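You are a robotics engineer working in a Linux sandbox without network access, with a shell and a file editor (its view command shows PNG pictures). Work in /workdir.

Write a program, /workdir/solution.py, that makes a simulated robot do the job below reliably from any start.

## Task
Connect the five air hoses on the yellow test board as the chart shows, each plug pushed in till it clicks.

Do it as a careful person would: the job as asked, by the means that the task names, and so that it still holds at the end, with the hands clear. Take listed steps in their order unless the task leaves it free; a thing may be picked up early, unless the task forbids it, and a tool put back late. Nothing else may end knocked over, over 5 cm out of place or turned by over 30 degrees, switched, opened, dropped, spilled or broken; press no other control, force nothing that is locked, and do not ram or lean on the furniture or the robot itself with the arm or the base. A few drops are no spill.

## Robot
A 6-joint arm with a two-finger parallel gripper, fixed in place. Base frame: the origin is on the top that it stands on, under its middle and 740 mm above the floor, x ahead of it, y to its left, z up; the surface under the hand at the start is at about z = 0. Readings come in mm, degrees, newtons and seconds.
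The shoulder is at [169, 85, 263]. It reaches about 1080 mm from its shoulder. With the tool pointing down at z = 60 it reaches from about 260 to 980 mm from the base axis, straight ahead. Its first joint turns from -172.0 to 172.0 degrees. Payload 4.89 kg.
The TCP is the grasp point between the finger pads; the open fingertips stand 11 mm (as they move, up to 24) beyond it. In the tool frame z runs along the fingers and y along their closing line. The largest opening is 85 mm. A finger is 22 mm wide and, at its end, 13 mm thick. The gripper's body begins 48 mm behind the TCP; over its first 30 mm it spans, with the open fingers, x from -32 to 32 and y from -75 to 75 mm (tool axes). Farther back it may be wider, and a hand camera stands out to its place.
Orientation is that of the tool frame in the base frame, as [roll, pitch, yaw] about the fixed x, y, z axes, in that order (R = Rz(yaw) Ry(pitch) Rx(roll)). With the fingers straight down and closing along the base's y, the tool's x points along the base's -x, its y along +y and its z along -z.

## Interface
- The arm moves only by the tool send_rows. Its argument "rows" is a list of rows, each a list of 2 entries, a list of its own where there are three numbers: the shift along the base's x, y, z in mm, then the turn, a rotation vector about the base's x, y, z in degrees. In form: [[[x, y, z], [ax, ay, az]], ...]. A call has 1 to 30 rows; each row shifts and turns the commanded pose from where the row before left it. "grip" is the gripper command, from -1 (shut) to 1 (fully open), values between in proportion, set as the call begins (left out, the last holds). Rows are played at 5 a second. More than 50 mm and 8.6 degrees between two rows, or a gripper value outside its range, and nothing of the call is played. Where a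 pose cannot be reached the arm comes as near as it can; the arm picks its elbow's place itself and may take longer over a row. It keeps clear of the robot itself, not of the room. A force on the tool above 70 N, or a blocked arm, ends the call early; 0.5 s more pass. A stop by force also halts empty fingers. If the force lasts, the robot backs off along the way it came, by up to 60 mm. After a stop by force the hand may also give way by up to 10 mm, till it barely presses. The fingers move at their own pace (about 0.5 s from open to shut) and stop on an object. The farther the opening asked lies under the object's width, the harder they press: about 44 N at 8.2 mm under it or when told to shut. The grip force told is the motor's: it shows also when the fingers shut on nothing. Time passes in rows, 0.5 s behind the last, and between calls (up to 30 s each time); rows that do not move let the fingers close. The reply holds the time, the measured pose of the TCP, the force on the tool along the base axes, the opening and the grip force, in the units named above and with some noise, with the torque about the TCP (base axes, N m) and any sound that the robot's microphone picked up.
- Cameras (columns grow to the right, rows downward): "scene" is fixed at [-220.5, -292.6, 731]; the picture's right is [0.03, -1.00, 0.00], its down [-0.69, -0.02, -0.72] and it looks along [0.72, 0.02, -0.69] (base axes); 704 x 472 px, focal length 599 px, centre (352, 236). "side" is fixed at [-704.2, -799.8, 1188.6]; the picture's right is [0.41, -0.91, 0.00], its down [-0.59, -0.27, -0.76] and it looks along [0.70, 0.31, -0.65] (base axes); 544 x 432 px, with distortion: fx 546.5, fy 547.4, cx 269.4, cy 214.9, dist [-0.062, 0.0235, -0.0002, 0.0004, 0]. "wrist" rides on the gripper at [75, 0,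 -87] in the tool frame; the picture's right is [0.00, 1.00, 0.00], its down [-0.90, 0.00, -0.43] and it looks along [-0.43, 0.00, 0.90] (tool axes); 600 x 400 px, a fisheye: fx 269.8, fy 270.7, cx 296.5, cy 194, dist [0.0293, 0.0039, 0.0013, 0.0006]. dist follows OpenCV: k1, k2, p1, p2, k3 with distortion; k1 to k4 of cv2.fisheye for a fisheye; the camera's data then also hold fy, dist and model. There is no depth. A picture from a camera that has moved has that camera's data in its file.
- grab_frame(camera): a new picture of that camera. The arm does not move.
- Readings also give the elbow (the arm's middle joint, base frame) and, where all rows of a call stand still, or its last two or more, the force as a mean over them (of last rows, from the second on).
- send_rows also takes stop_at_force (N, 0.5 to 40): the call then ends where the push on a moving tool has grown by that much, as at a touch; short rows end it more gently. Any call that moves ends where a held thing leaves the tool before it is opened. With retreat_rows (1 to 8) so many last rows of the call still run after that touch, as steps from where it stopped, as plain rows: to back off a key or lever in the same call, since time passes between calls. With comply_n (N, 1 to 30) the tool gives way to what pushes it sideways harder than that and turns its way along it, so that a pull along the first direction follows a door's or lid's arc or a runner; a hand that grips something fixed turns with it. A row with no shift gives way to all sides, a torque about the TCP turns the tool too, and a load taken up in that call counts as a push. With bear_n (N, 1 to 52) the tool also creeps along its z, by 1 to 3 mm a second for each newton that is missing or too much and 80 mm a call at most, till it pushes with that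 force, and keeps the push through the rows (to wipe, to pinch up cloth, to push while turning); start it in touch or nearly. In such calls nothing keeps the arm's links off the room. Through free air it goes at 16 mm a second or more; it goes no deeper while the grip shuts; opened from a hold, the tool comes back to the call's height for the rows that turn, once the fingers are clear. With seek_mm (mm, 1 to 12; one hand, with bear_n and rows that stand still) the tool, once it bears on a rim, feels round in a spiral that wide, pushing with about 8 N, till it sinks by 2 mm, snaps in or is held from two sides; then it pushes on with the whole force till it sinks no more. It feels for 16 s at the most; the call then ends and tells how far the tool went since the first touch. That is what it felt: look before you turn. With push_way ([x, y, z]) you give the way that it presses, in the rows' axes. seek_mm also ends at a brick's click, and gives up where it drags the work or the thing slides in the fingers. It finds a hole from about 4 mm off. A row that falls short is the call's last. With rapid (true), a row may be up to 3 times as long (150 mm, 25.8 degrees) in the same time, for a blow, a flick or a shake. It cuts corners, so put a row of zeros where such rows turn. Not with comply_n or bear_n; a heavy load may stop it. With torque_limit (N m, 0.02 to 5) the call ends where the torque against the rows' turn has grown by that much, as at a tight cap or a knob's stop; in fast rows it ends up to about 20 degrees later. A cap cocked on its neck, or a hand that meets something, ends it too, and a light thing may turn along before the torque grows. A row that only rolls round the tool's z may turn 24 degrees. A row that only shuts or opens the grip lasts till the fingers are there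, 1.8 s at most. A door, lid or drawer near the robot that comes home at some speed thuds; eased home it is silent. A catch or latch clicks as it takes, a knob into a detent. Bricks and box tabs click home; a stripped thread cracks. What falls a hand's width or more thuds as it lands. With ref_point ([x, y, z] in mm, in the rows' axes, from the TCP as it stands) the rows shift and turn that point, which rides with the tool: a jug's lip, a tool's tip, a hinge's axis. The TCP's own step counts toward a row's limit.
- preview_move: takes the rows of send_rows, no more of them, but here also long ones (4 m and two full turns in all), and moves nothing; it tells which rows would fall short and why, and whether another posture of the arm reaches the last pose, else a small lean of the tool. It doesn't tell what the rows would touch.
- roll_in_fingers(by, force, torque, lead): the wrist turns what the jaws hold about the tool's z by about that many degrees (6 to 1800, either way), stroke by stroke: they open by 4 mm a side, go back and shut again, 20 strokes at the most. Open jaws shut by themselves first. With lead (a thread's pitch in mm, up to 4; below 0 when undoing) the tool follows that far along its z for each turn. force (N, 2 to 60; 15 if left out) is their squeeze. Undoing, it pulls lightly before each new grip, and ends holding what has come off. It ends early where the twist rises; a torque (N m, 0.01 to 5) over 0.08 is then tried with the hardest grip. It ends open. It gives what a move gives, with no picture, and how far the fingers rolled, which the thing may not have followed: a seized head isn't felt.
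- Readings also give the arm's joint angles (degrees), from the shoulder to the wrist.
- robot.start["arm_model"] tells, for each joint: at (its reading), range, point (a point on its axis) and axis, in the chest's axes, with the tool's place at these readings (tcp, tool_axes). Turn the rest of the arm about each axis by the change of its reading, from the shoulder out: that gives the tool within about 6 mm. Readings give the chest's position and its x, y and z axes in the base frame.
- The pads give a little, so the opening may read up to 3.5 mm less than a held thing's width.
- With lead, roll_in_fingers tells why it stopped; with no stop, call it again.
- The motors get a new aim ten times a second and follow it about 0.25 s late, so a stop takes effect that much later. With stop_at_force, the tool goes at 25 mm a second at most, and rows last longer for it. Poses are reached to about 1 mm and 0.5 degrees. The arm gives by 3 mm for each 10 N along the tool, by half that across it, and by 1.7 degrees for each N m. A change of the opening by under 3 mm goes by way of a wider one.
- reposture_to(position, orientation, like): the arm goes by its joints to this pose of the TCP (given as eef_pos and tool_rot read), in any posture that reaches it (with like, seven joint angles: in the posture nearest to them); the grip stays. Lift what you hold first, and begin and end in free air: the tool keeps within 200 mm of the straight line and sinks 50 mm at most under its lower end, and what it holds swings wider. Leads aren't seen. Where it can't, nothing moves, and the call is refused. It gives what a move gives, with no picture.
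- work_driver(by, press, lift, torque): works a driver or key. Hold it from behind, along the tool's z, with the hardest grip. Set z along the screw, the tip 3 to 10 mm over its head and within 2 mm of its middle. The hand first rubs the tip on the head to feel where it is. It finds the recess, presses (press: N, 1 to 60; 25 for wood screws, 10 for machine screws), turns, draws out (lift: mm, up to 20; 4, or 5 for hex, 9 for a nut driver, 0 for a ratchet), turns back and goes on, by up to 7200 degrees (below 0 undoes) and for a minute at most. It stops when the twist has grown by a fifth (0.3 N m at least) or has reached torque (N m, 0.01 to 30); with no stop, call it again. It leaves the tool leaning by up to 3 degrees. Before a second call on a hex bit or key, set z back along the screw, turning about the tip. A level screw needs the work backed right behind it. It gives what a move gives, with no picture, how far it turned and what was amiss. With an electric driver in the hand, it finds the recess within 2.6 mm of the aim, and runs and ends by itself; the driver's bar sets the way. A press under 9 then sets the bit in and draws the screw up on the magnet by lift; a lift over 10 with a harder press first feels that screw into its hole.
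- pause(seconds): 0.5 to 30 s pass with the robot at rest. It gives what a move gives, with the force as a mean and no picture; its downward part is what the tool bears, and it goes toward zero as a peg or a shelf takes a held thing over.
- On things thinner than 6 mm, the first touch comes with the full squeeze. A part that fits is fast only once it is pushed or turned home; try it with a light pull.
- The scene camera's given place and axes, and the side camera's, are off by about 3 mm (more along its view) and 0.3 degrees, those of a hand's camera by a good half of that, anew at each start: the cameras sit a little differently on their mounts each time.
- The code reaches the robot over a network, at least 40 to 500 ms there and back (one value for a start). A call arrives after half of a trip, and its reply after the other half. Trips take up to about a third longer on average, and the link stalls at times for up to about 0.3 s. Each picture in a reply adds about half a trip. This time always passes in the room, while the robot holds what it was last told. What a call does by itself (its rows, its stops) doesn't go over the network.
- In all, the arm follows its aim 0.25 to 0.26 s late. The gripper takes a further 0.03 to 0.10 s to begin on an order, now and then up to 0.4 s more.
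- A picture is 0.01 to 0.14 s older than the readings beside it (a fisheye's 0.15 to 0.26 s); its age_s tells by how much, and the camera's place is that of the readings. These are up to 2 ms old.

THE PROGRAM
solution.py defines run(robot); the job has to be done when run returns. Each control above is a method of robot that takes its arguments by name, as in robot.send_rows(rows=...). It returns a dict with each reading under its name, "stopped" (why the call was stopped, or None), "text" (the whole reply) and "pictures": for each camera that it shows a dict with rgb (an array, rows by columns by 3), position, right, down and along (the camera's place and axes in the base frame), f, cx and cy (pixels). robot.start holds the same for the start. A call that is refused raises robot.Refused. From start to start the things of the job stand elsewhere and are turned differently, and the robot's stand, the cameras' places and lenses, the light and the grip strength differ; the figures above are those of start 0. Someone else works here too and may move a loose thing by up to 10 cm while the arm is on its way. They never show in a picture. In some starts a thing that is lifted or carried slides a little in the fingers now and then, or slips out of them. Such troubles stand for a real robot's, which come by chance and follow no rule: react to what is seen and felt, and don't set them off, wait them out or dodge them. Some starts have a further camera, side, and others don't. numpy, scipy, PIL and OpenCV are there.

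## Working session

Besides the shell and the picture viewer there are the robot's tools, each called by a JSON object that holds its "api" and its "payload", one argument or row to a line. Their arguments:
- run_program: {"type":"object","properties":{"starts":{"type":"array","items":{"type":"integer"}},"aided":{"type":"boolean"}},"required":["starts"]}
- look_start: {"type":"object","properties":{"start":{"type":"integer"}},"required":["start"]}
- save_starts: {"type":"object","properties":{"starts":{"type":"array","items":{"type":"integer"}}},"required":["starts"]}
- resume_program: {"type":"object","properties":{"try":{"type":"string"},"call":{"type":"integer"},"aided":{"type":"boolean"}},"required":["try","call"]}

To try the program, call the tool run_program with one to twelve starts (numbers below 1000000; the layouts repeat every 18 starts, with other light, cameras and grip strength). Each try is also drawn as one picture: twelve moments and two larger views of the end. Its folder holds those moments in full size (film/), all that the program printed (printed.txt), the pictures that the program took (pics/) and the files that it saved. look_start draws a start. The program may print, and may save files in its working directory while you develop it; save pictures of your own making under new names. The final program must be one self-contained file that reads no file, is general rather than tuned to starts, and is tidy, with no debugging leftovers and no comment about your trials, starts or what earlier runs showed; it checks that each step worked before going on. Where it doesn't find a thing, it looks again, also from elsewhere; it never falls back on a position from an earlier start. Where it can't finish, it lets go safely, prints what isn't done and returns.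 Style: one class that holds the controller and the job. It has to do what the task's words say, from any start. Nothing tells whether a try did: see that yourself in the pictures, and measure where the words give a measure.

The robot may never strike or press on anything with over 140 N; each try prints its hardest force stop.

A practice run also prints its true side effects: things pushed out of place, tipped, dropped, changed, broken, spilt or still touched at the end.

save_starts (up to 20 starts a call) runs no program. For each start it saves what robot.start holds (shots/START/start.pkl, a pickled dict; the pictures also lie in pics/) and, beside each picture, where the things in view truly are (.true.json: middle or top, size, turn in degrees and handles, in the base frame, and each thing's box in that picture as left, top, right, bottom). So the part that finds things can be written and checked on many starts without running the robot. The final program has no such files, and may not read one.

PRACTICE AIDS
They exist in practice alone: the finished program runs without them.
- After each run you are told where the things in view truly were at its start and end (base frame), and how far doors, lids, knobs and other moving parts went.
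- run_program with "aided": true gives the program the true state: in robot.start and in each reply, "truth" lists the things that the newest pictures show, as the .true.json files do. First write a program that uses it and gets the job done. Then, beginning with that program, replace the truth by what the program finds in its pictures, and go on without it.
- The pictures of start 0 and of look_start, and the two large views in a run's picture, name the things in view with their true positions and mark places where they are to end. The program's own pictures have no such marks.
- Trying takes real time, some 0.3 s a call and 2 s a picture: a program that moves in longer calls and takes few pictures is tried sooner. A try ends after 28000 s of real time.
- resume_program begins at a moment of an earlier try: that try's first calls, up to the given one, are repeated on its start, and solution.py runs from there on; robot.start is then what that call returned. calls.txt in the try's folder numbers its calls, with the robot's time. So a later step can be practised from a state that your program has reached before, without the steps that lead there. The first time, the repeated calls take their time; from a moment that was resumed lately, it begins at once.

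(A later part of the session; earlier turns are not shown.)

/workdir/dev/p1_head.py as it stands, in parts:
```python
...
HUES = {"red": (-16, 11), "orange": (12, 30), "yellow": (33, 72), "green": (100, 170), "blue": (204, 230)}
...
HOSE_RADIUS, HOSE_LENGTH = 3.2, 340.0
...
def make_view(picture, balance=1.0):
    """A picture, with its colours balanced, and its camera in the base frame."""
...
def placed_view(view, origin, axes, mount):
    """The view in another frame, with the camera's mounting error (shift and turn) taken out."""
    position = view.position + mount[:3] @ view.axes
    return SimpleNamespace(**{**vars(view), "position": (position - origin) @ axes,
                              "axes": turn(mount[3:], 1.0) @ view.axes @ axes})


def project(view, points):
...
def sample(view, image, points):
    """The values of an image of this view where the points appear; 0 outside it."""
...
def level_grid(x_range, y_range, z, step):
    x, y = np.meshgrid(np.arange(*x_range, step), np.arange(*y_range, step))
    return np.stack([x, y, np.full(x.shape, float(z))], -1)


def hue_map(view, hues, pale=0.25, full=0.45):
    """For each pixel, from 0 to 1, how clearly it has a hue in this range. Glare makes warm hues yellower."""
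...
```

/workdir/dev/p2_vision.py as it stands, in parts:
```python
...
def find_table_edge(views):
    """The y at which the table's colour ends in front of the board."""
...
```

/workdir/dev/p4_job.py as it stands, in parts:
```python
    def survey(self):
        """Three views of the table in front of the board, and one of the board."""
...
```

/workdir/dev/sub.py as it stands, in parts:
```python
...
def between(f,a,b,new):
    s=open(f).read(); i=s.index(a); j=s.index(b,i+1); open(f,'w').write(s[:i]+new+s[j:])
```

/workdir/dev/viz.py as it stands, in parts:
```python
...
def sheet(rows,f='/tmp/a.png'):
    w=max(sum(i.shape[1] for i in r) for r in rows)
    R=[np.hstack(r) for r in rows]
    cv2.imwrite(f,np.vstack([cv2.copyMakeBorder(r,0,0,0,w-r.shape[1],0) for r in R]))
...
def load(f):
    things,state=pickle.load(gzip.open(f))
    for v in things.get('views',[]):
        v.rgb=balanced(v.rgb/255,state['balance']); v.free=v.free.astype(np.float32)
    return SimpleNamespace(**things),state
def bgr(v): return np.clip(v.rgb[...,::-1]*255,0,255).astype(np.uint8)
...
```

```bash
cd /workdir/dev; sed -n 400,790p p4_job.py
```

```text
        return 0.0

    def aim_tip(self, socket, azimuth, extra_lean):
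        """Correct the hold by touch; most of the tip's offset comes from the plug's turning in the fingers."""
        offset = self.feel_tip(socket, azimuth)
        lean = 0.6 * np.degrees(offset / TIP_LEVER) + extra_lean
        for part in (1.0, 0.6, 0.3, 0.0):
            hold = corrected_hold(self.hold, offset, part * lean)
            position, rotation = socket_pose(hold, socket, azimuth, TIP - SEATED)
            if self.pose_costs([position], [rotation], tips=-6.0, body=3.0, opening=self.opening)[0][0] < np.inf:
                break
        self.note("lean", lean, part, hold.slant)
        self.hold = hold

    def rock_in(self, socket, azimuth):
        """Bear on a plug that has stuck half-way in, and rock it round its tip as far as there is room."""
        position, rotation = self.pose
        pivot = SOCKETS[socket] - 4 * UP
        sizes, phases = np.minimum(np.arange(1, 15) / 4, 1)[:, None], np.radians(45.0 * np.arange(14))[:, None]
        tilts = sizes * (5 * np.cos(phases) * heading(azimuth + 90) + 3 * np.sin(phases) * heading(azimuth))
        turns = Rotation.from_rotvec(tilts, degrees=True).as_matrix()
        room = self.pose_costs(pivot + turns @ (position - pivot), turns @ rotation, tips=-6.0, body=4.0,
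                               opening=self.opening)[0] < np.inf
        steps = np.diff(np.pad(tilts * room[:, None], ((1, 2), (0, 0))), axis=0) @ self.axes.T
        self.send([[[0, 0, 0], step.tolist()] for step in steps], bear_n=18, comply_n=2, push_way=[0, 0, -1],
                  ref_point=(self.axes @ (pivot - position)).tolist())
        self.note("MISHAP0", "rock", socket, int(room.sum()), self.depth_in(socket), self.heard.split(), str(self.reading["stopped"])[:50])

    def press_home(self, socket):
        """Push the held plug on down till the force rises."""
        position, rotation = self.pose
        stopped = self.follow([(position - (21 - self.depth_in(socket)) * UP, rotation)], 1.0, stop_at_force=15.0)
        self.note("press", bool(stopped), self.depth_in(socket), self.reading["force"], self.heard.split())

    def push_in(self, socket):
        """Push the held plug into the socket under it till it clicks, and let go of it."""
        azimuth = azimuth_of(self.pose[1][:, 0])
        for extra_lean in (0, -5, 10, -5):
            self.check_hold()
            self.aim_tip(socket, azimuth, extra_lean)
            self.move([socket_pose(self.hold, socket, azimuth, depth) for depth in (-10.0, -5.0)], 5.0, 3.0, settle=2)
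            self.listen()
            stopped = self.follow([socket_pose(self.hold, socket, azimuth, 7.0)], 1.5, stop_at_force=4.0)
            self.note("push", bool(stopped), self.depth_in(socket), (self.held_plug()[0] - SOCKETS[socket])[:2], self.reading["force"], self.heard.split())
            if stopped and self.depth_in(socket) < 6.5:
                self.rest(5, bear_n=16, seek_mm=3, push_way=[0, 0, -1])
                self.note("seek", self.reading["stopped"][17:50], self.depth_in(socket), (self.held_plug()[0] - SOCKETS[socket])[:2], self.heard.split())
            for _ in range(2):
                if "snap" not in self.heard and self.depth_in(socket) > 3:
                    self.rock_in(socket, azimuth)
            if self.depth_in(socket) > 3:
                self.press_home(socket)
            if "snap" in self.heard:
                self.seated[socket] = self.hold.colour
                return self.release()
            self.note("MISHAP0", "no click", socket)
            self.move([(self.pose[0] + 22 * UP, self.pose[1])], 5.0)
            self.move([socket_pose(self.hold, socket, azimuth, -18.0)], 5.0, settle=2)
        raise RuntimeError(f"the plug did not click into {socket}")

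    def listen(self):
        """Begin to listen afresh; a plug that was heard to pop out calls for a check of all."""
        self.doubt |= "pop" in self.heard
        if set(self.heard.split()) - {"snap"}: self.note("MISHAP0", "heard", self.heard.split())
        self.heard = ""

    # The job

    def seated_ends(self, colour):
        return [socket for socket in PLAN[colour] if socket in self.seated]

    def sockets_of(self, colour):
        """The two sockets of a hose, one that has its plug coming first."""
        return sorted(PLAN[colour], key=lambda socket: socket not in self.seated)

    def plug_first(self, views):
        """Carry the held hose to one of its sockets, set the free end down in front, and push the held plug in."""
        colour = self.hold.colour
        for plan in [plan for plan in self.plan_landings(views) if plan.cost < 220][:8]:
            spot = landing_spot(plan.socket, plan.bearing)
            self.note("landing", plan.cost, plan.socket, plan.bearing, plan.rest - plan.bearing)
            way = self.steer(self.hanging_stages(spot, plan.facing, (300.0, 245.0)) + self.landing_stages(plan))
            if way:
                self.hold.far_end = spot
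                self.carry(way)
                self.film()
                self.expect_free_end(colour, plan.socket, plan.rest)
                self.planned[colour] = (plan.socket, plan.bearing)
                return self.push_in(plan.socket)
        self.note("MISHAP0", "regrasp", [round(p.cost) for p in self.plan_landings(views)[:3]])
        self.shifted.append(colour)
        self.lay_down(views, [])

    def expect_free_end(self, colour, socket, bearing):
        self.landings[colour] = bearing
        self.bows[colour] = hose_bow(socket, landing_spot(socket, bearing) + 18 * UP, heading(bearing, 42))[:-3]

    def urgency(self, colour):
        """A hose that ends at the limit of the arm's reach should come early, while there is most room."""
        far_socket = self.origin + self.axes @ SOCKETS[PLAN[colour][1]]
        return max(np.linalg.norm((far_socket - self.arm.pivot)[:2]) - 770, 0) / 4

    def begin_hose(self):
        """Connect one end of the next hose, or first move a hose that is in the way of that."""
        views = self.survey()
        loose = [colour for colour in PLAN if not self.seated_ends(colour)]
        plugs = [plug for colour in loose for plug in find_plugs(views, colour)]
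        for colour in loose:
            self.unseen[colour] = 0 if any(plug.colour == colour for plug in plugs) else self.unseen[colour] + 1
        awaited = {colour for colour in loose if self.unseen[colour] < 6}
        ready = [colour for colour in loose if not set(COMES_AFTER[colour]) & awaited]
        sequels = {colour: self.first_sequel(colour) if colour in ready else {} for colour in loose}
        grasps = sorted((self.plan_grasp(plug, views, sequels[plug.colour]) for plug in plugs),
                        key=lambda grasp: grasp.cost - self.urgency(grasp.plug.colour))
        self.note("grasps", *[f"{g.plug.colour}{g.centre.round().astype(int).tolist()}={g.cost:.0f}{''.join(c[0] for c in g.touches)}" for g in grasps])
        grasps = [grasp for grasp in grasps if grasp.cost < np.inf]
        across = [colour for colour in loose if colour != "yellow" and length_on_board(views, colour) > 55]
        movable = [grasp for grasp in grasps if self.shifted.count(grasp.plug.colour) < 2]
        slipping = [grasp for grasp in movable if hangs_down(views, grasp.plug, self.table_edge)]
        if slipping:
            grasps = movable = slipping
        wanted = [grasp for grasp in grasps if grasp.plug.colour in ready and set(across) <= {grasp.plug.colour}]
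        if not wanted:
            aside = [grasp for grasp in movable if grasp.plug.colour in across] or movable
        else:
            aside = [grasp for grasp in movable if grasp.cost < wanted[0].cost - 12 and any(
                other.without.get(grasp.plug.colour, np.inf) < wanted[0].cost - 18 for other in wanted)]
        choices = aside or wanted or [grasp for grasp in grasps if grasp.plug.colour in ready]
        if not choices:
            raise RuntimeError("no plug can be taken")
        plug = choices[0].plug
        self.note("CHOSE", plug.colour, "aside" if aside else "", across)
        if not self.take(plug.colour, plug.centre, plug.angles[0], {} if aside else sequels[plug.colour]):
            self.refused.append(plug.centre)
            raise RuntimeError(f"the {plug.colour} plug could not be made out or reached")
        twins = [other.centre for other in plugs if other.colour == plug.colour and other is not plug]
        self.hold.far_end = twins[0] if len(twins) == 1 else plug.centre - 360 * heading(plug.angles[0])
        if aside:
            self.shifted.append(plug.colour)
            self.lay_down(views, [other.centre for other in plugs if other.colour != plug.colour])
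        else:
            self.plug_first(views)

    def find_free_end(self, colour, socket):
        """Where the free plug of a hose with one end in this socket rests, or None; and the views that were taken."""
        bearing = self.landings[colour]
        spot = landing_spot(socket, bearing)
        self.look_at(spot, [back * heading(bearing) + height * UP for height in (320, 370) for back in (0, -60, -120)],
                     bearing + np.array([0, 20, -20, 45, -45, 90, -90]))
        view = self.look()
        self.keep("landed", views=[view], colour=colour)
        mouths = np.array(list(SOCKETS.values())) - view.position
        places = [view.position + ray * (view.position[2] - 18) / -ray[2] for ray in body_rays(view, colour)
                  if np.linalg.norm(np.cross(mouths, ray), axis=1).min() > 14]
        places = [place for place in places if 200 < np.linalg.norm((place - SOCKETS[socket])[:2]) < 330
                  and np.linalg.norm(place - spot) < 330 and self.table_edge - 20 < place[1] < 100]
        if len(places) == 1:
            self.note("landed", places[0] - spot, bearing_of(socket, places[0]), np.linalg.norm((places[0] - SOCKETS[socket])[:2]))
            return places[0], [view]
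        self.note("MISHAP0", "free end not at once", len(places))
        views = self.survey() + [view]
        places = [plug.centre for plug in find_plugs(views, colour)] + places
        return min(places, key=lambda place: np.linalg.norm(place - spot), default=None), views

    def sweep(self, colour, place, costs):
        """Push the bow of a hose round its seated end with shut fingers, till its free plug rests in a better spot."""
        socket = self.sockets_of(colour)[0]
        foot, start = SOCKETS[socket] * (1, 1, 0), bearing_of(socket, place)
        reach = np.linalg.norm((place - foot)[:2])
        insets, leads, azimuths, tilts = spread((1, 3, 5), (48, 34), range(0, 360, 20), (0, 20, -20))
        rotations = tool_axes(azimuths, tilts)
        touches = self.bows[colour][-insets.astype(int)]
        radii, heights = np.linalg.norm((touches - foot)[:, :2], axis=1), np.maximum(touches[:, 2] - 32, 22)
        for goal in BEARINGS[np.argsort(costs + np.abs(BEARINGS - start) / 5)[:10]]:
            side, track = np.sign(goal - start), foot + reach * heading(np.linspace(start, goal, 9))
            if abs(goal - start) < 12 or track[:, 1].min() < min(self.table_edge + 45, place[1] - 1):
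                continue
            first = bearing_of(socket, touches) - side * np.degrees(leads / radii)
            last = goal + side * (4 * self.tries[colour] - 6)
            arc = [first + part * (last - first) for part in (0, 0, 0.25, 0.5, 0.75, 1, 0.8, 0.8)]
            path = [foot + radii[:, None] * heading(bearings) + np.outer(heights + lift, UP)
                    - FINGER_REACH * rotations[:, :, 2] for bearings, lift in zip(arc, (90, 0, 0, 0, 0, 0, 0, 90))]
            with self.ignoring(colour):
                total, joints = zip(*[self.pose_costs(positions, rotations, tips=5.0) for positions in path])
            total = np.max(total, 0) + 2.5 * insets - leads / 3 + np.abs(tilts) / 10 + crowding(azimuths, start + 180)
            total[np.ptp(np.array(joints)[:, :, 5], axis=0) > 90] = np.inf
            total += self.pose_costs(path[0], rotations)[0] / 4
            best = total.argmin()
            if total[best] < 60:
                self.note("MISHAP0", "sweep", colour, start, goal, total[best], insets[best], leads[best], azimuths[best], tilts[best])
                way = [(positions[best], rotations[best]) for positions in path]
                self.travel([(way[0][0] + 10 * UP, way[0][1])])
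                self.set_opening(2.0)
                self.move(way[1:], 10.0)
                self.set_opening(PICK_OPENING)
                return self.expect_free_end(colour, socket, goal)
        self.tries[colour] += 2
        raise RuntimeError(f"the {colour} hose can't be swept to a better spot")

    def replug(self, colour):
        """Pull the one seated plug of a hose out again, and begin that hose anew."""
        socket = self.sockets_of(colour)[0]
        self.note("MISHAP0", "replug", colour)
        self.botched.append(self.planned[colour])
        self.tries[colour] = 0
        self.grip_seated(socket)
        self.hold.far_end = landing_spot(socket, self.landings[colour])
        del self.seated[socket], self.bows[colour]
        self.listen()
        self.move([(self.pose[0] + 25 * UP, self.pose[1])], 3.0)
        self.heard = ""
        self.plug_first([])

    def finish_hose(self, colour):
        """Connect the free end of a hose; if it can't be had where it rests, move it or begin the hose anew."""
        first, second = self.sockets_of(colour)
        self.expect_free_end(colour, first, self.landings[colour])
        self.tries[colour] += 1
        place, views = self.find_free_end(colour, first)
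        if place is None or self.tries[colour] > 6:
            return self.replug(colour)
        bearing = bearing_of(first, place)
        self.expect_free_end(colour, first, bearing)
        costs = self.resting_costs(colour, views)
        with self.ignoring(colour):
            sequel = self.second_sequel(first, second)
        if not self.take(colour, place, bearing, sequel, costs.min() + 15 + 12 * self.tries[colour]):
            return self.sweep(colour, place, costs)
        stances = self.stances(self.hold, second, azimuth_of(SOCKETS[first] - SOCKETS[second]))
        way = self.steer(self.round_stages(SOCKETS[first], SOCKETS[second], 90.0) + [self.socket_stage(second, stances)])
        if not way:
            raise RuntimeError(f"no clear way to {second}")
        self.carry(way)
        self.push_in(second)
        self.bows[colour] = hose_bow(first, SOCKETS[second] + SEATED * UP, -UP)
        self.film()

    def inspect(self):
        """Look at the seated plugs; press again on those that stand high or don't show. Tells whether all were home."""
        slopes, distances, azimuths = spread((13, 21, 30), (195, 235), (270, 250, 290, 232, 308))
        views = []
        for target in ((-260, 59, 85), (-125, 35, 80), (-20, 0, 80), (60, 0, 80), (222, 59, 85)):
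            self.look_at(target, heading(azimuths, -slopes) * distances[:, None], (270, 250, 290, 232, 308),
                         slopes + distances / 10 + np.abs(azimuths - 270) / 10)
            views.append(self.look())
        self.keep("inspect", views=views)
        suspects = {}
        for socket, colour in self.seated.items():
            collar = SOCKETS[socket] + COLLAR * UP
            sights = [collar_rise(view, colour, SOCKETS[socket]) for view in views
                      if sample(view, view.free, collar) > 0.9 and np.linalg.norm(view.position - collar) < 290]
            rises = [rise for rise, score in sights if score > 0.5]
            self.note("inspect", socket, np.round(sights, 1))
            if not rises and self.pressed.count(socket) < 1 + self.doubt:
                suspects[socket] = 0.0
            elif rises and np.median(rises) > 0.9 + self.pressed.count(socket):
                suspects[socket] = np.median(rises)
        for socket, rise in suspects.items():
            self.note("MISHAP0", "press again", socket, rise)
            self.pressed.append(socket)
            self.grip_seated(socket, rise)
            self.press_home(socket)
            self.release()
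        self.doubt = False
        return not suspects

    def put_down(self):
        """Put the held plug back on the table."""
        colour = self.hold.colour
        if not self.seated_ends(colour):
            return self.lay_down([], [])
        socket = self.sockets_of(colour)[0]
        costs = self.resting_costs(colour, []) + np.abs(BEARINGS - self.landings[colour]) / 10
        swings = np.arange(-60.0, 61.0, 10.0)
        for bearing in BEARINGS[np.argsort(costs)[:12:2]]:
            spot = landing_spot(socket, bearing)
            way = self.steer(self.round_stages(SOCKETS[socket], spot, 42.0) + [
                (spot + height * UP, bearing + swings, 42.0, np.abs(swings) / 10) for height in (90, 55, 24)])
            if way:
                self.note("put down", bearing)
                self.carry(way)
                return self.expect_free_end(colour, socket, bearing)
        raise RuntimeError("no clear way back to the table")

    def let_go(self):
        """Open the fingers, and draw them back if they are down among things."""
        self.hold = None
        self.set_opening(PICK_OPENING)
        position, rotation = self.pose
        if position[2] < 100:
            self.move([(position - BACK_OFF * rotation[:, 2], rotation)], 12.0)

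    def recover(self):
        """After a setback: put down what is still held, and let go."""
        self.setbacks += 1
        self.bows = {colour: bow for colour, bow in self.bows.items() if self.seated_ends(colour)}
        self.rest(2)
        if self.hold and self.reading["opening"] > 9:
            centre = self.held_plug()[0]
            if centre[2] > 30 and all(np.linalg.norm(centre - SOCKETS[socket]) > 22 for socket in self.seated):
                self.attempt(self.put_down)
        self.attempt(self.let_go)

    def step(self):
        """Do the next piece of the job; tells whether all is done."""
        ends = {colour: len(self.seated_ends(colour)) for colour in PLAN}
        self.listen()
        if not self.calibrated:
            self.locate_board()
        if self.doubt or len(self.seated) == len(SOCKETS):
            return self.inspect() and len(self.seated) == len(SOCKETS)
        if 1 in ends.values():
            self.finish_hose(min(ends, key=lambda colour: ends[colour] != 1))
        else:
            self.begin_hose()
        return False

    def attempt(self, action):
        """Gives what an action gives, or None if it met with trouble."""
        try:
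            return action()
        except (RuntimeError, ValueError, LookupError, self.robot.Refused) as trouble:
            print(f"Setback: {trouble}")
            self.note("MISHAP" if isinstance(trouble, RuntimeError) else "MISHAP0", repr(trouble)[:120])
            if not isinstance(trouble, RuntimeError): import traceback; traceback.print_exc()
            self.film()
            return None

    def withdraw(self):
        """Take the hand up, clear of the board and the hoses."""
        self.look_at((0, -100, 0), [(x, -70, z) for z in (385, 430) for x in (0, 100, -100)], (270, 250, 290))

    def work(self):
        done = False
        for _ in range(MOST_STEPS):
            done = self.attempt(self.step)
            if done or self.setbacks == MOST_SETBACKS:
                break
            if done is None:
                self.recover()
        if self.hold:
            self.recover()
        if self.calibrated:
            self.attempt(self.withdraw)
        for colour, sockets in PLAN.items():
            for socket in sockets:
                if socket not in self.seated:
                    print(f"Not done: the {colour} hose is not plugged into {socket}.")
        if not done and len(self.seated) == len(SOCKETS):
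            print("Not done: the last check that all plugs are home.")
        self.note("SEATED", len(self.seated), done, "setbacks", self.setbacks)

    # DEV
    def film(self):
        self.robot.grab_frame(camera="scene")

    def keep(self, tag, **things):
        import pickle, gzip
        if "views" in things:
            things["views"] = [SimpleNamespace(**{**vars(v), "colours": {}, "rgb": v.raw, "raw": None, "free": v.free > 0.5}) for v in things["views"]]
        state = {k: v for k, v in vars(self).items() if k not in ("robot", "log")}
        state["reading"] = {k: v for k, v in self.reading.items() if k != "pictures"}
        pickle.dump((things, state), gzip.open(f"k{self.reading['time_s']:04.0f}_{tag}.pkl", "wb", 1))

    def tell(self, plug):
        if plug is None:
            return self.note("plug None")
        off = None
        if self.truth:
            T = [(np.array(t["centre"]) - self.origin) @ self.axes for t in self.truth if t["name"] == plug.colour + " hose plug"]
            H = [(np.array(c) - self.origin) @ self.axes for t in self.truth if t["name"] == plug.colour + " air hose" for c in t["corners"]]
            if T:
                q = min(T, key=lambda q: np.linalg.norm(q - plug.centre))
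                A = plug_axes(*plug.angles[:2], 0)
                off = (q - plug.centre) @ A - (2.5, 0, 0)
                if H:
                    d = unit(q - min(H, key=lambda h: np.linalg.norm(h - q))) @ A
                    off = np.r_[off, np.degrees(d[1:])]
        self.note(" plug", plug.centre.round(1), plug.angles.round(), np.array(plug.errors), plug.grow, plug.stub, "true off", None if off is None else off.round(1))

    def note(self, *things):
        line = f"[{self.reading['time_s']:.0f}] " + " ".join(str(np.round(np.asarray(t, float), 2).tolist() if isinstance(t, (np.ndarray, float, np.floating)) else t) for t in things)
        open("log.txt", "a").write(line + "\n")
        if things[0] in ("MISHAP", "MISHAP0", "SEATED"):
            print(line)
```

```bash
cd /workdir/dev; cat sub.py; cat fake.py; cat fakeall.sh; cat o23.py; cat o24.py; cat viz.py; cat ev.sh; cat build.sh; ls /tmp/cache | head -3; ls /tmp/cache | wc -l
```

```text
def sub(f,*pairs):
    s=open(f).read()
    for a,b in pairs:
        assert s.count(a)==1,(f,a,s.count(a))
        s=s.replace(a,b)
    open(f,'w').write(s)
def between(f,a,b,new):
    s=open(f).read(); i=s.index(a); j=s.index(b,i+1); open(f,'w').write(s[:i]+new+s[j:])
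"""kinematic stand-in: python3 fake.py seed layouts..."""
import sys,json,time,os
from viz import *
import solution as S
LAY={}
def truth(n):
    T={}
    for cam in ('side','scene','wrist'):
        f=f'../shots/{n}/pics/000_{cam}.true.json'
        if os.path.exists(f):
            t=json.load(open(f)); t=t if isinstance(t,list) else t.get('things',t)
            for x in t: T[(x['name'],tuple(x['centre']))]=x
    return list(T.values())
def frame(n):
    f=f'/tmp/frame{n}.pkl'
    if not os.path.exists(f):
        st=pickle.load(open(f'../shots/{n}/start.pkl','rb'))
        V=[make_view(p) for k,p in st['pictures'].items() if k!='wrist']
        sc,mid,yaw=find_yellow_board(V,[])
        yaw=90.0 if abs(yaw-90)<30 else 0.0
        best=max((match_sockets(v,mid,yaw) for v in V),key=lambda b:b[0])
        o=best[1] if abs(wrap(best[2]-yaw))<5 else mid-turn(UP,yaw)@(0,28,0)
        pickle.dump((o,yaw),open(f,'wb'))
    return pickle.load(open(f,'rb'))
class Fake(HoseJob):
    def __init__(s,n,seed,verbose):
        st=pickle.load(open(f'../shots/{n}/start.pkl','rb')); s.rng=np.random.default_rng(seed*100+n); s.verbose=verbose
        super().__init__(SimpleNamespace(start=st,Refused=KeyError)); s.reading=dict(st); s.truth=None; s.n=n
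        s.origin,yaw=frame(n); s.axes=turn(UP,yaw); s.board_found=True; s.table_edge=-275.; s.opening=26.; s.worst=99; s.lines=[]
        s.P={}
        for c in PLAN:
            q=[(np.array(x['centre'])-s.origin)@s.axes for x in truth(n) if x['name']==c+' hose plug']
            q=[p for p in q if p[2]>0 and p[1]<-50] if seed==0 else []
            if len(q)<2:
                m=np.array([s.rng.uniform(-80,100),s.rng.uniform(-220,-120),7]); h=heading(s.rng.uniform(-12,12)); q=[m+190*h,m-190*h]
            s.P[c]=[s.mk(c,np.r_[q[i][:2],7],azimuth_of(q[i]-q[1-i])+s.rng.normal()*12,0) for i in (0,1)]
        S.find_plugs=lambda views,c:list(s.P[c]); S.fit_plug=lambda views,c,centre,a=None:min(s.P[c],key=lambda p:np.linalg.norm(p.centre-centre))
        S.length_on_board=lambda *a:0; S.hangs_down=lambda *a:False; S.touched_volume=lambda v,c,ce,p:np.zeros(len(p)); S.FORCE=float(os.environ.get('FORCE',0)); S.presence=lambda v,c,p:np.zeros(p.shape[:-1])
    def mk(s,c,p,az,dip): return SimpleNamespace(colour=c,centre=p,angles=np.array([az,dip,0.]),axis=heading(az,dip),sound=True)
    def send(s,rows,**o):
        r=s.reading; p=np.array(r['eef_pos'],float); R=Rotation.from_euler('xyz',r['tool_rot'],degrees=True); PP=[];RR=[]
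        for a,b in rows:
            assert np.linalg.norm(a)<=50 and np.linalg.norm(b)<=8.6,(a,b)
            p=p+a; R=Rotation.from_rotvec(b,degrees=True)*R; PP.append((p-s.origin)@s.axes); RR.append(s.axes.T@R.as_matrix())
        room=s.clearances(np.array(PP),np.array(RR),s.opening)
        J=np.vstack([np.delete(r['joint angles'],2),room.joints])
        if room.spare.min()<0 or room.body.min()<2 or np.abs(np.diff(J,axis=0)).max()>25: s.note('MISHAP','BAD',room.spare.min(),room.body.min(),np.abs(np.diff(J,axis=0)).max())
        if room.brush.max()>45: s.note('brush',room.brush.max())
        s.worst=min(s.worst,room.body.min())
        r.update(eef_pos=p,tool_rot=R.as_euler('xyz',degrees=True),time_s=r['time_s']+.2*len(rows)+.7); r['joint angles']=np.insert(room.joints[-1],2,0)
        if 'grip' in o: r['opening']=14. if o['grip']<-.99 else (o['grip']+1)*42.5
        if 'stop_at_force' in o and s.hold and 3<o['stop_at_force']<5: s.heard+=' snap'
    def locate_board(s):
        p,r=s.pose; s.move([(np.r_[p[:2],340],r)]); s.calibrated=True
    def look(s): return SimpleNamespace(free=None,position=s.pose[0]+s.pose[1]@(75,0,-87))
    def film(s): pass
    def keep(s,*a,**k): pass
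    def tell(s,p): pass
    def check_hold(s): pass
    def follow(s,poses,*a,**o):
        if o.get('stop_at_force')==2.0:
            p,r=poses[0]; HoseJob.follow(s,[(p+14.1*unit(s.pose[0]-p),r)],*a,**o); return 'touch'
        return HoseJob.follow(s,poses,*a,**o)
    def hangs_over_edge(s,c): return False
    def inspect(s):
        S.sample=lambda *a:1; S.collar_rise=lambda *a:((1.5 if not s.pressed and os.environ.get('PRESS') else 0),1); r=HoseJob.inspect(s); S.sample=sample; return r
    def sweep(s,c,place,costs):
        HoseJob.sweep(s,c,place,costs); b=s.landings[c]+s.rng.normal()*4
        s.P[c]=[s.mk(c,SOCKETS[s.sockets_of(c)[0]]*(1,1,0)+s.rng.uniform(250,295)*heading(b)+17*UP,b+s.rng.normal()*12,s.rng.uniform(34,45))]
    def expect_free_end(s,c,sock,b):
        super().expect_free_end(c,sock,b)
        if sock not in s.seated or s.hold:
            b=np.clip(b+s.rng.normal()*12,190,352); s.P[c]=[s.mk(c,SOCKETS[sock]*(1,1,0)+s.rng.uniform(250,295)*heading(b)+17*UP,b+s.rng.normal()*15-(6 if b>270 else -6),s.rng.uniform(34,45))]
    def release(s):
        if s.hold and s.held_plug()[0][2]<30:
            c,a=s.held_plug(); col=s.hold.colour; c[2]=7
            s.P[col]=[s.mk(col,c,azimuth_of(a),0),s.mk(col,c-377*unit(a*(1,1,0)),azimuth_of(-a),0)]
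        super().release()
    def find_free_end(s,c,sock):
        b=s.landings[c]
        s.look_at(landing_spot(sock,b),[back*heading(b)+h*UP for h in (320,370) for back in (0,-60,-120)],b+np.array([0,20,-20,45,-45,90,-90]))
        return s.P[c][0].centre,[]
    def note(s,*t):
        line=f"{s.n}[{s.reading['time_s']:.0f}] "+" ".join(str(np.round(np.asarray(x,float),1).tolist() if isinstance(x,(np.ndarray,float,np.floating)) else x) for x in t)
        s.lines.append(line)
        if t[0]=='landing': s.lc=getattr(s,'lc',[])+[f'{t[2][-3:]}:{t[1]:.0f}']
        if t[0]=='SEATED': line+=' '+' '.join(s.lc)
        if s.verbose or t[0] in ('MISHAP','MISHAP0','SEATED','steer fails at','brush'): print(line[:200])
if __name__=='__main__':
    seed=int(sys.argv[1]); L=[int(a) for a in sys.argv[2:]]
    for n in L:
        t=time.time(); j=Fake(n,seed,len(L)==1); j.work()
export OMP_NUM_THREADS=1 OPENBLAS_NUM_THREADS=1; sh build.sh
(python3 fake.py $1 0 1 2 3 4 5 6 7 8 > /tmp/f1 2>&1 &  python3 fake.py $1 9 10 11 12 13 14 15 16 17 > /tmp/f2 2>&1; wait); cat /tmp/f1 /tmp/f2
from o22 import *
import time
def analyse(f,draw=True):
    T,s=load(f); t=time.time()
    lines={}; info=[]
    for c in PLAN:
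        if any(k in s['seated'] for k in PLAN[c]): continue
        P=find_plugs(T.views,c)
        tr=[trace_hose(T.views,p,-275) for p in P]
        if tr:
            k=int(np.argmax([x[1] for x in tr])); lines[c]=tr[k][0]
            info.append(c[0]+'/'.join(f'{x[1]:.2f}'[1:] for x in tr)+(f'({np.linalg.norm(tr[k][0][-1]-P[1-k].centre):.0f})' if len(P)==2 else ''))
    C=find_crossings(T.views,lines)
    print(f[14:],f'{time.time()-t:.1f}s',*info,'|',*[f"{c.upper[0]}>{c.lower[0]}{c.place[:2].astype(int).tolist()}{c.votes}" for c in C])
    im=top(T.views)
    for c,l in lines.items():
        for p in l: cv2.circle(im,(int(p[0]+420),int(129-p[1])),1,(0,0,0) if p[2]<12 else (255,255,255),-1)
    return im
if __name__=='__main__':
    F=firsts()
    ims=[analyse(F[int(n)] if n.isdigit() else n) for n in sys.argv[1:]]
    sheet([ims[i:i+2] for i in range(0,len(ims),2)])
from viz import *
import os
fs=sorted(f for f in glob.glob('/workdir/runs/0[12]*/k*survey.pkl') if int(f.split('/')[3][:3])>=14)
for f in fs[int(sys.argv[1])::2]:
    o='/tmp/cache/'+f[14:].replace('/','_')
    if os.path.exists(o): continue
    T,s=load(f)
    loose=[c for c in PLAN if not any(k in s['seated'] for k in PLAN[c])]
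    if len(loose)<1 or int(f.split('/k')[1][:4])>900: continue
    plugs={c:find_plugs(T.views,c) for c in loose}
    lines={}; sc={}
    for c,P in plugs.items():
        tr=[trace_hose(T.views,p,-275) for p in P]
        if tr: k=int(np.argmax([x[1] for x in tr])); lines[c]=tr[k][0]; sc[c]=[x[1] for x in tr]
    pickle.dump((plugs,lines,sc,find_crossings(T.views,lines)),open(o,'wb'))
import sys; sys.path.insert(0,'/workdir')
from solution import *
def crop(view,p,size=26,out=300,colour=None):
    """zoomed picture, colour map, with model outline"""
    scale=np.linalg.norm(p.centre-view.position)/view.focal[0]
    c=project(view,p.centre); r=size/scale
    g=np.stack(np.meshgrid(np.linspace(-r,r,out),np.linspace(-r,r,out)),-1)+c
    gf=g.astype(np.float32)
    im=np.clip(cv2.remap(view.rgb,gf,None,cv2.INTER_CUBIC)[...,::-1]*255,0,255).astype(np.uint8)
    m=cv2.remap(colour_map(view,p.colour),gf,None,cv2.INTER_NEAREST)
    mm=cv2.cvtColor((m*200).astype(np.uint8),cv2.COLOR_GRAY2BGR)
    b,s,me=plug_gaps(view,pixel_rays(view,g.reshape(-1,2)),np.r_[p.centre,p.angles])
    for a,col in ((b,(255,0,255)),(s,(255,255,0))):
        cs=cv2.findContours((a.reshape(out,out)<0).astype(np.uint8),cv2.RETR_LIST,cv2.CHAIN_APPROX_NONE)[0]
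        cv2.drawContours(im,cs,-1,col,1); cv2.drawContours(mm,cs,-1,col,1)
    return im,mm
def sheet(rows,f='/tmp/a.png'):
    w=max(sum(i.shape[1] for i in r) for r in rows)
    R=[np.hstack(r) for r in rows]
    cv2.imwrite(f,np.vstack([cv2.copyMakeBorder(r,0,0,0,w-r.shape[1],0) for r in R]))
import pickle,gzip,glob
def load(f):
    things,state=pickle.load(gzip.open(f))
    for v in things.get('views',[]):
        v.rgb=balanced(v.rgb/255,state['balance']); v.free=v.free.astype(np.float32)
    return SimpleNamespace(**things),state
def bgr(v): return np.clip(v.rgb[...,::-1]*255,0,255).astype(np.uint8)
def job(state,n):
    st=pickle.load(open(f'/workdir/shots/{n%18}/start.pkl','rb'))
    j=HoseJob(SimpleNamespace(start=st)); vars(j).update(state); return j
np.set_printoptions(precision=2,suppress=True,linewidth=200)
# ev.sh RUN FROM TO
awk -v a=$2 -v b=$3 '{t=substr($1,2,length($1)-2)+0} t>=a && t<=b' /workdir/runs/$1/log.txt | cut -c1-${4:-200}
cd /workdir/dev; cat p1_head.py p2_vision.py p3_ctrl.py p4_job.py ${1:-t_main.py} > ../solution.py; python3 -m pyflakes ../solution.py 2>/dev/null; python3 -c "import ast;ast.parse(open('../solution.py').read())"
014_start10_k0031_survey.pkl
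014_start10_k0093_survey.pkl
014_start10_k0196_survey.pkl
181
```

```bash
cd /workdir/dev; cat > o28.py <<'E'
from viz import *
import json,os
def pic(f):
    d=json.load(open(f.replace('.png','.json'))); d['rgb']=cv2.imread(f)[...,::-1]; return d
rows=[]
for run,ids in (('021_start17',('049','055')),('021_start17',('084','089'))):
    T,s=load(sorted(glob.glob(f'../runs/{run}/k*survey.pkl'))[0])
    r=[]
    for i in ids:
        p=pic(f'../runs/{run}/pics/{i}_scene.png')
        v=placed_view(make_view(p),s['origin'],s['axes'],np.zeros(6))
        strip=level_grid((-450,450),(s['table_edge']+12,s['table_edge']+25),HOSE_RADIUS,2.0)
        h=sample(v,hue_map(v,HUES['blue']),strip)
        thin=cv2.morphologyEx(h,cv2.MORPH_TOPHAT,np.ones((1,21)))
        print(i,s['table_edge'],thin.max(1),strip[0,thin.argmax(1),0])
        im=bgr(v).copy()
        for q in project(v,strip[[0,-1]][:,::10]).reshape(-1,2): cv2.circle(im,tuple(q.astype(int)),1,(0,0,255),-1)
        r.append(im)
    rows.append(r)
sheet(rows)
E
python3 o28.py; cat o22.py
```

```text
049 -399.0 [1. 1. 1. 1. 1. 1. 1.] [-284. -284. -286. -288. -288. -290. -290.]
055 -399.0 [1. 1. 1. 1. 1. 1. 1.] [-284. -284. -286. -288. -288. -290. -290.]
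084 -399.0 [1. 1. 1. 1. 1. 1. 1.] [-284. -284. -286. -288. -288. -290. -290.]
089 -399.0 [1. 1. 1. 1. 1. 1. 1.] [-284. -284. -286. -288. -288. -290. -290.]
from viz import *
def firsts():
    F={}
    for d in sorted(glob.glob('/workdir/runs/0[12]*_start*')):
        fs=sorted(glob.glob(d+'/k*survey.pkl'))
        if fs and int(fs[0].split('/k')[1][:4])<60:
            T,s=load(fs[0])
            if len(T.views)>=3: F[int(d.split('start')[1])%18]=fs[0]
    return F
def top(views,step=1.0,z=6):
    g=level_grid((-420,420),(-310,130),z,step)[::-1]
    best=np.zeros(g.shape[:2]); im=np.zeros(g.shape,np.float32)
    for v in views:
        w=sample(v,v.free,g)*(v.position[2]/np.linalg.norm(v.position-g,axis=-1))**1*1e3/np.linalg.norm(v.position-g,axis=-1)
        c=sample(v,v.rgb,g); m=w>best; im[m]=c[m]; best[m]=w[m]
    return np.clip(im[...,::-1]*255,0,255).astype(np.uint8).copy()
if __name__=='__main__':
    F=firsts(); ims=[]
    for n in map(int,sys.argv[1:]):
        T,s=load(F[n]); im=top(T.views); cv2.putText(im,str(n),(5,25),0,.9,(255,255,255),2); ims.append(im)
    sheet([ims[i:i+2] for i in range(0,len(ims),2)])
    print(sorted(F))
```

View /tmp/a.png

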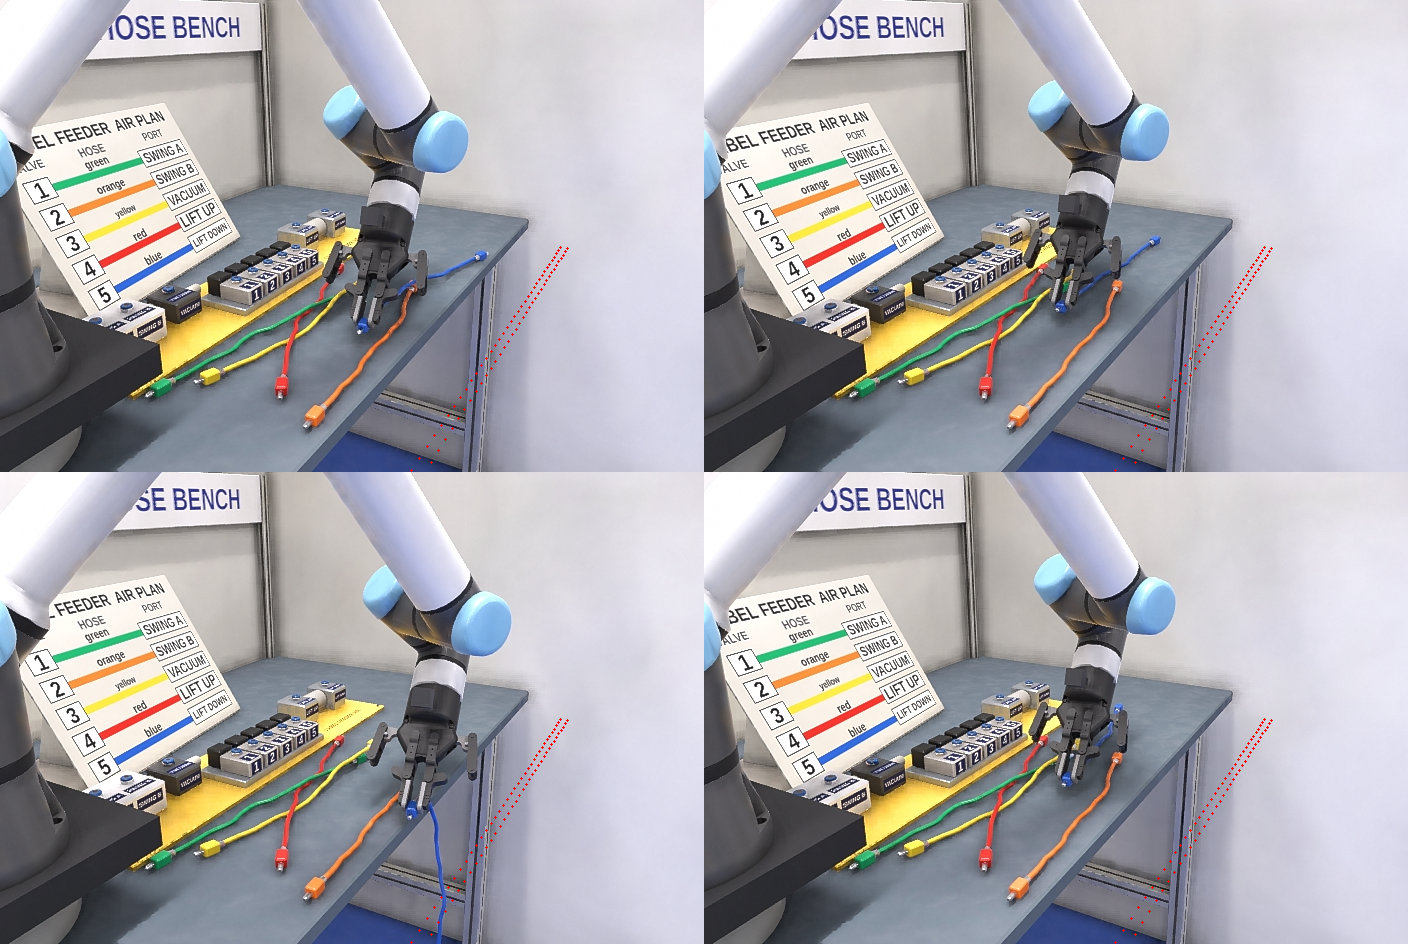

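```bash
cd /workdir/dev; cat > o29.py <<'E'
from viz import *
for d in sorted(glob.glob('/workdir/runs/0[12]*_start*')):
    fs=sorted(glob.glob(d+'/k*survey.pkl'))
    if fs and int(d.split('/')[3][:3])>=14:
        T,s=load(fs[0])
        print(d[14:],len(T.views),s['table_edge'],find_table_edge(T.views),end=' | ')
E
python3 o29.py
```

```text
014_start1 4 -300.0 -273.0 | 014_start10 4 -300.0 -276.0 | 014_start3 4 -312.0 -276.0 | 015_start1 4 -300.0 -273.0 | 016_start3 4 -316.0 -276.0 | 017_start0 4 -304.0 -276.0 | 017_start2 4 -320.0 -276.0 | 017_start4 4 -296.0 -276.0 | 018_start0 4 -300.0 -273.0 | 018_start4 4 -296.0 -276.0 | 019_start1 4 -300.0 -273.0 | 019_start11 4 -300.0 -276.0 | 019_start5 4 -316.0 -273.0 | 019_start6 4 -316.0 -273.0 | 019_start7 4 -320.0 -276.0 | 019_start9 4 -300.0 -276.0 | 020_start0 4 -300.0 -276.0 | 020_start1 4 -300.0 -273.0 | 020_start11 4 -300.0 -276.0 | 020_start6 4 -320.0 -276.0 | 021_start12 4 -339.0 -276.0 | 021_start13 4 -276.0 -276.0 | 021_start14 4 -276.0 -276.0 | 021_start15 4 -276.0 -276.0 | 021_start16 4 -276.0 -276.0 | 021_start17 4 -399.0 -399.0 | 021_start8 4 -273.0 -273.0 | 021_start9 4 -276.0 -276.0 | 
```

```bash
cd /workdir/dev; cat > o30.py <<'E'
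from o22 import *
ims=[]
for r in sys.argv[1:]:
    T,s=load(sorted(glob.glob(f'/workdir/runs/{r}/k*survey.pkl'))[0])
    g=level_grid((-300,300),(-440,-100),0,1)[::-1]
    row=[]
    for v in T.views:
        c=sample(v,v.rgb,g)*(sample(v,v.free,g)>.99)[...,None]
        row.append(cv2.resize(np.clip(c[...,::-1]*255,0,255).astype(np.uint8),None,fx=.6,fy=.6))
    ims.append(row)
sheet(ims)
E
python3 o30.py 021_start17 021_start12 021_start9 019_start6
```

```text
(no output)
```

View /tmp/a.png

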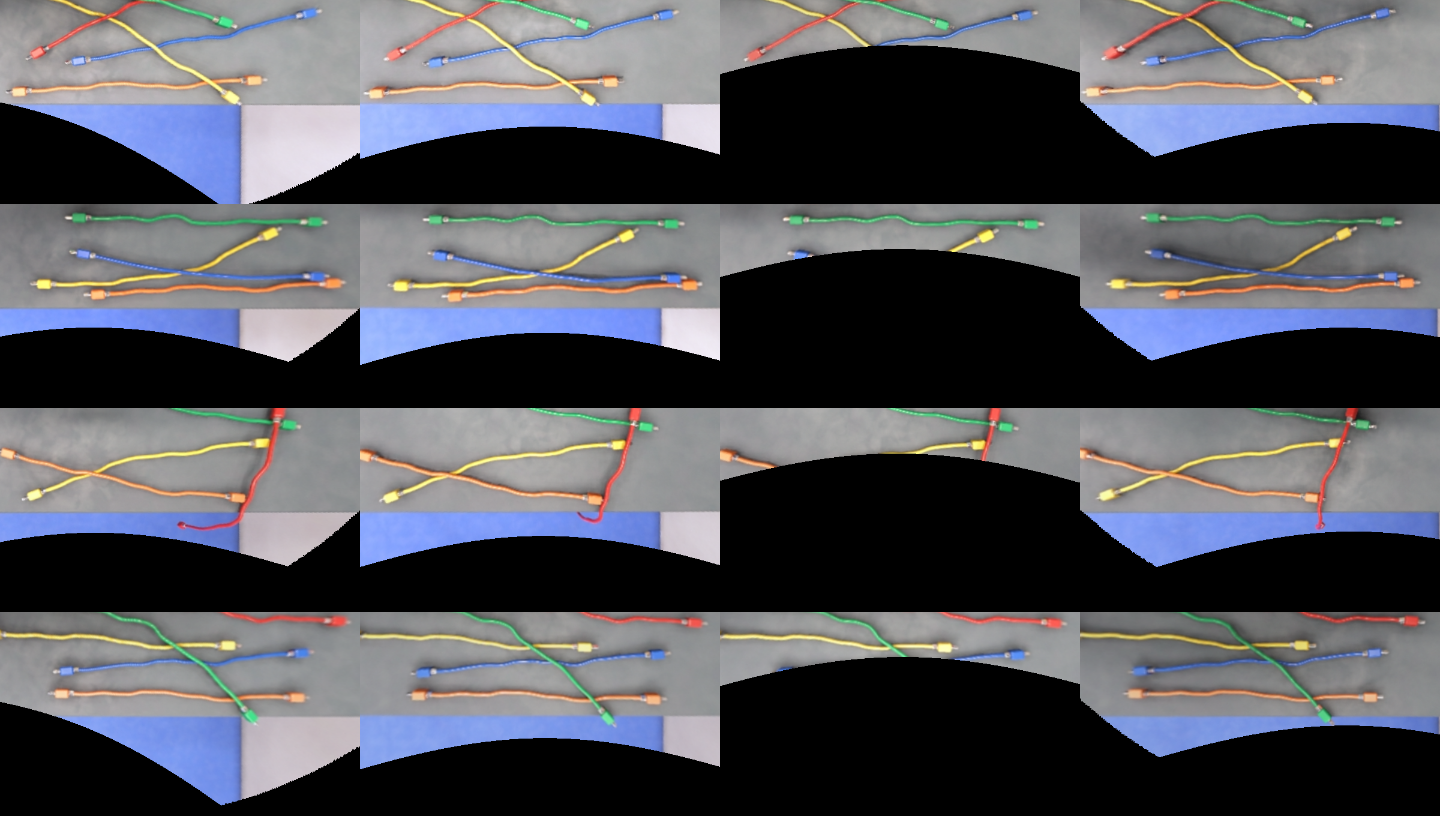

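```bash
cd /workdir/dev; for f in p1_head p2_vision p3_ctrl p4_job; do cp $f.py old_${f}_f.py; done; cat > e1.py <<'E'
from sub import *
between('p2_vision.py','def find_table_edge','def hangs_down','''def find_table_edge(views):
    """The y at which the table's colour ends in front of the board."""
    grid = level_grid((-200, 200), (-420, -120), 0, 3)
    colours = median_filter(np.concatenate([sample(view, view.rgb, grid) for view in views], 1), (11, 1, 1))
    seen = np.concatenate([sample(view, view.free, grid) > 0.99 for view in views], 1)
    jumps = np.minimum(np.linalg.norm(colours[2:] - colours[:-2], axis=-1), 0.25) * seen[2:] * seen[:-2]
    return float(grid[1 + jumps.sum(1).argmax(), 0, 1])


''')
E
python3 e1.py; sh build.sh; cat > o29.py <<'E'
from viz import *
for d in sorted(glob.glob('/workdir/runs/0[12]*_start*')):
    fs=sorted(glob.glob(d+'/k*survey.pkl'))
    if fs and int(d.split('/')[3][:3])>=12:
        T,s=load(fs[0]); views=T.views
        grid = level_grid((-200, 200), (-420, -120), 0, 3)
        colours = median_filter(np.concatenate([sample(view, view.rgb, grid) for view in views], 1), (11, 1, 1))
        seen = np.concatenate([sample(view, view.free, grid) > 0.99 for view in views], 1)
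        jumps = (np.minimum(np.linalg.norm(colours[2:] - colours[:-2], axis=-1), 0.25) * seen[2:] * seen[:-2]).sum(1)
        k=jumps.argmax(); j2=jumps.copy(); j2[max(k-4,0):k+5]=0
        print(d[14:],find_table_edge(T.views),round(float(jumps.max())),round(float(j2.max())),end=' | ')
E
python3 o29.py; grep -n "over the edge" ../runs/021*/log.txt; ls ../runs/021_start9/pics | grep scene | grep png | head -20
```

```text
014_start1 -273.0 89 17 | 014_start10 -276.0 82 19 | 014_start3 -276.0 84 23 | 015_start1 -273.0 90 17 | 016_start3 -276.0 85 22 | 017_start0 -276.0 85 29 | 017_start2 -276.0 91 30 | 017_start4 -273.0 64 17 | 018_start0 -273.0 85 29 | 018_start4 -273.0 63 17 | 019_start1 -273.0 90 19 | 019_start11 -276.0 84 20 | 019_start5 -273.0 79 20 | 019_start6 -273.0 83 25 | 019_start7 -273.0 84 23 | 019_start9 -273.0 80 18 | 020_start0 -273.0 84 28 | 020_start1 -273.0 90 17 | 020_start11 -276.0 84 21 | 020_start6 -276.0 81 29 | 021_start12 -276.0 99 40 | 021_start13 -276.0 89 13 | 021_start14 -273.0 93 29 | 021_start15 -276.0 88 21 | 021_start16 -276.0 95 31 | 021_start17 -276.0 95 27 | 021_start8 -276.0 96 21 | 021_start9 -276.0 93 18 | ../runs/021_start17/log.txt:10:[79] MISHAP0 over the edge
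../runs/021_start17/log.txt:13:[95] MISHAP0 over the edge
../runs/021_start17/log.txt:21:[147] MISHAP0 over the edge
../runs/021_start17/log.txt:24:[163] MISHAP0 over the edge
000_scene.png
046_scene.png
080_scene.png
117_scene.png
143_scene.png
172_scene.png
204_scene.png
229_scene.png
256_scene.png
287_scene.png
313_scene.png
359_scene.png
382_scene.png
420_scene.png
454_scene.png
```

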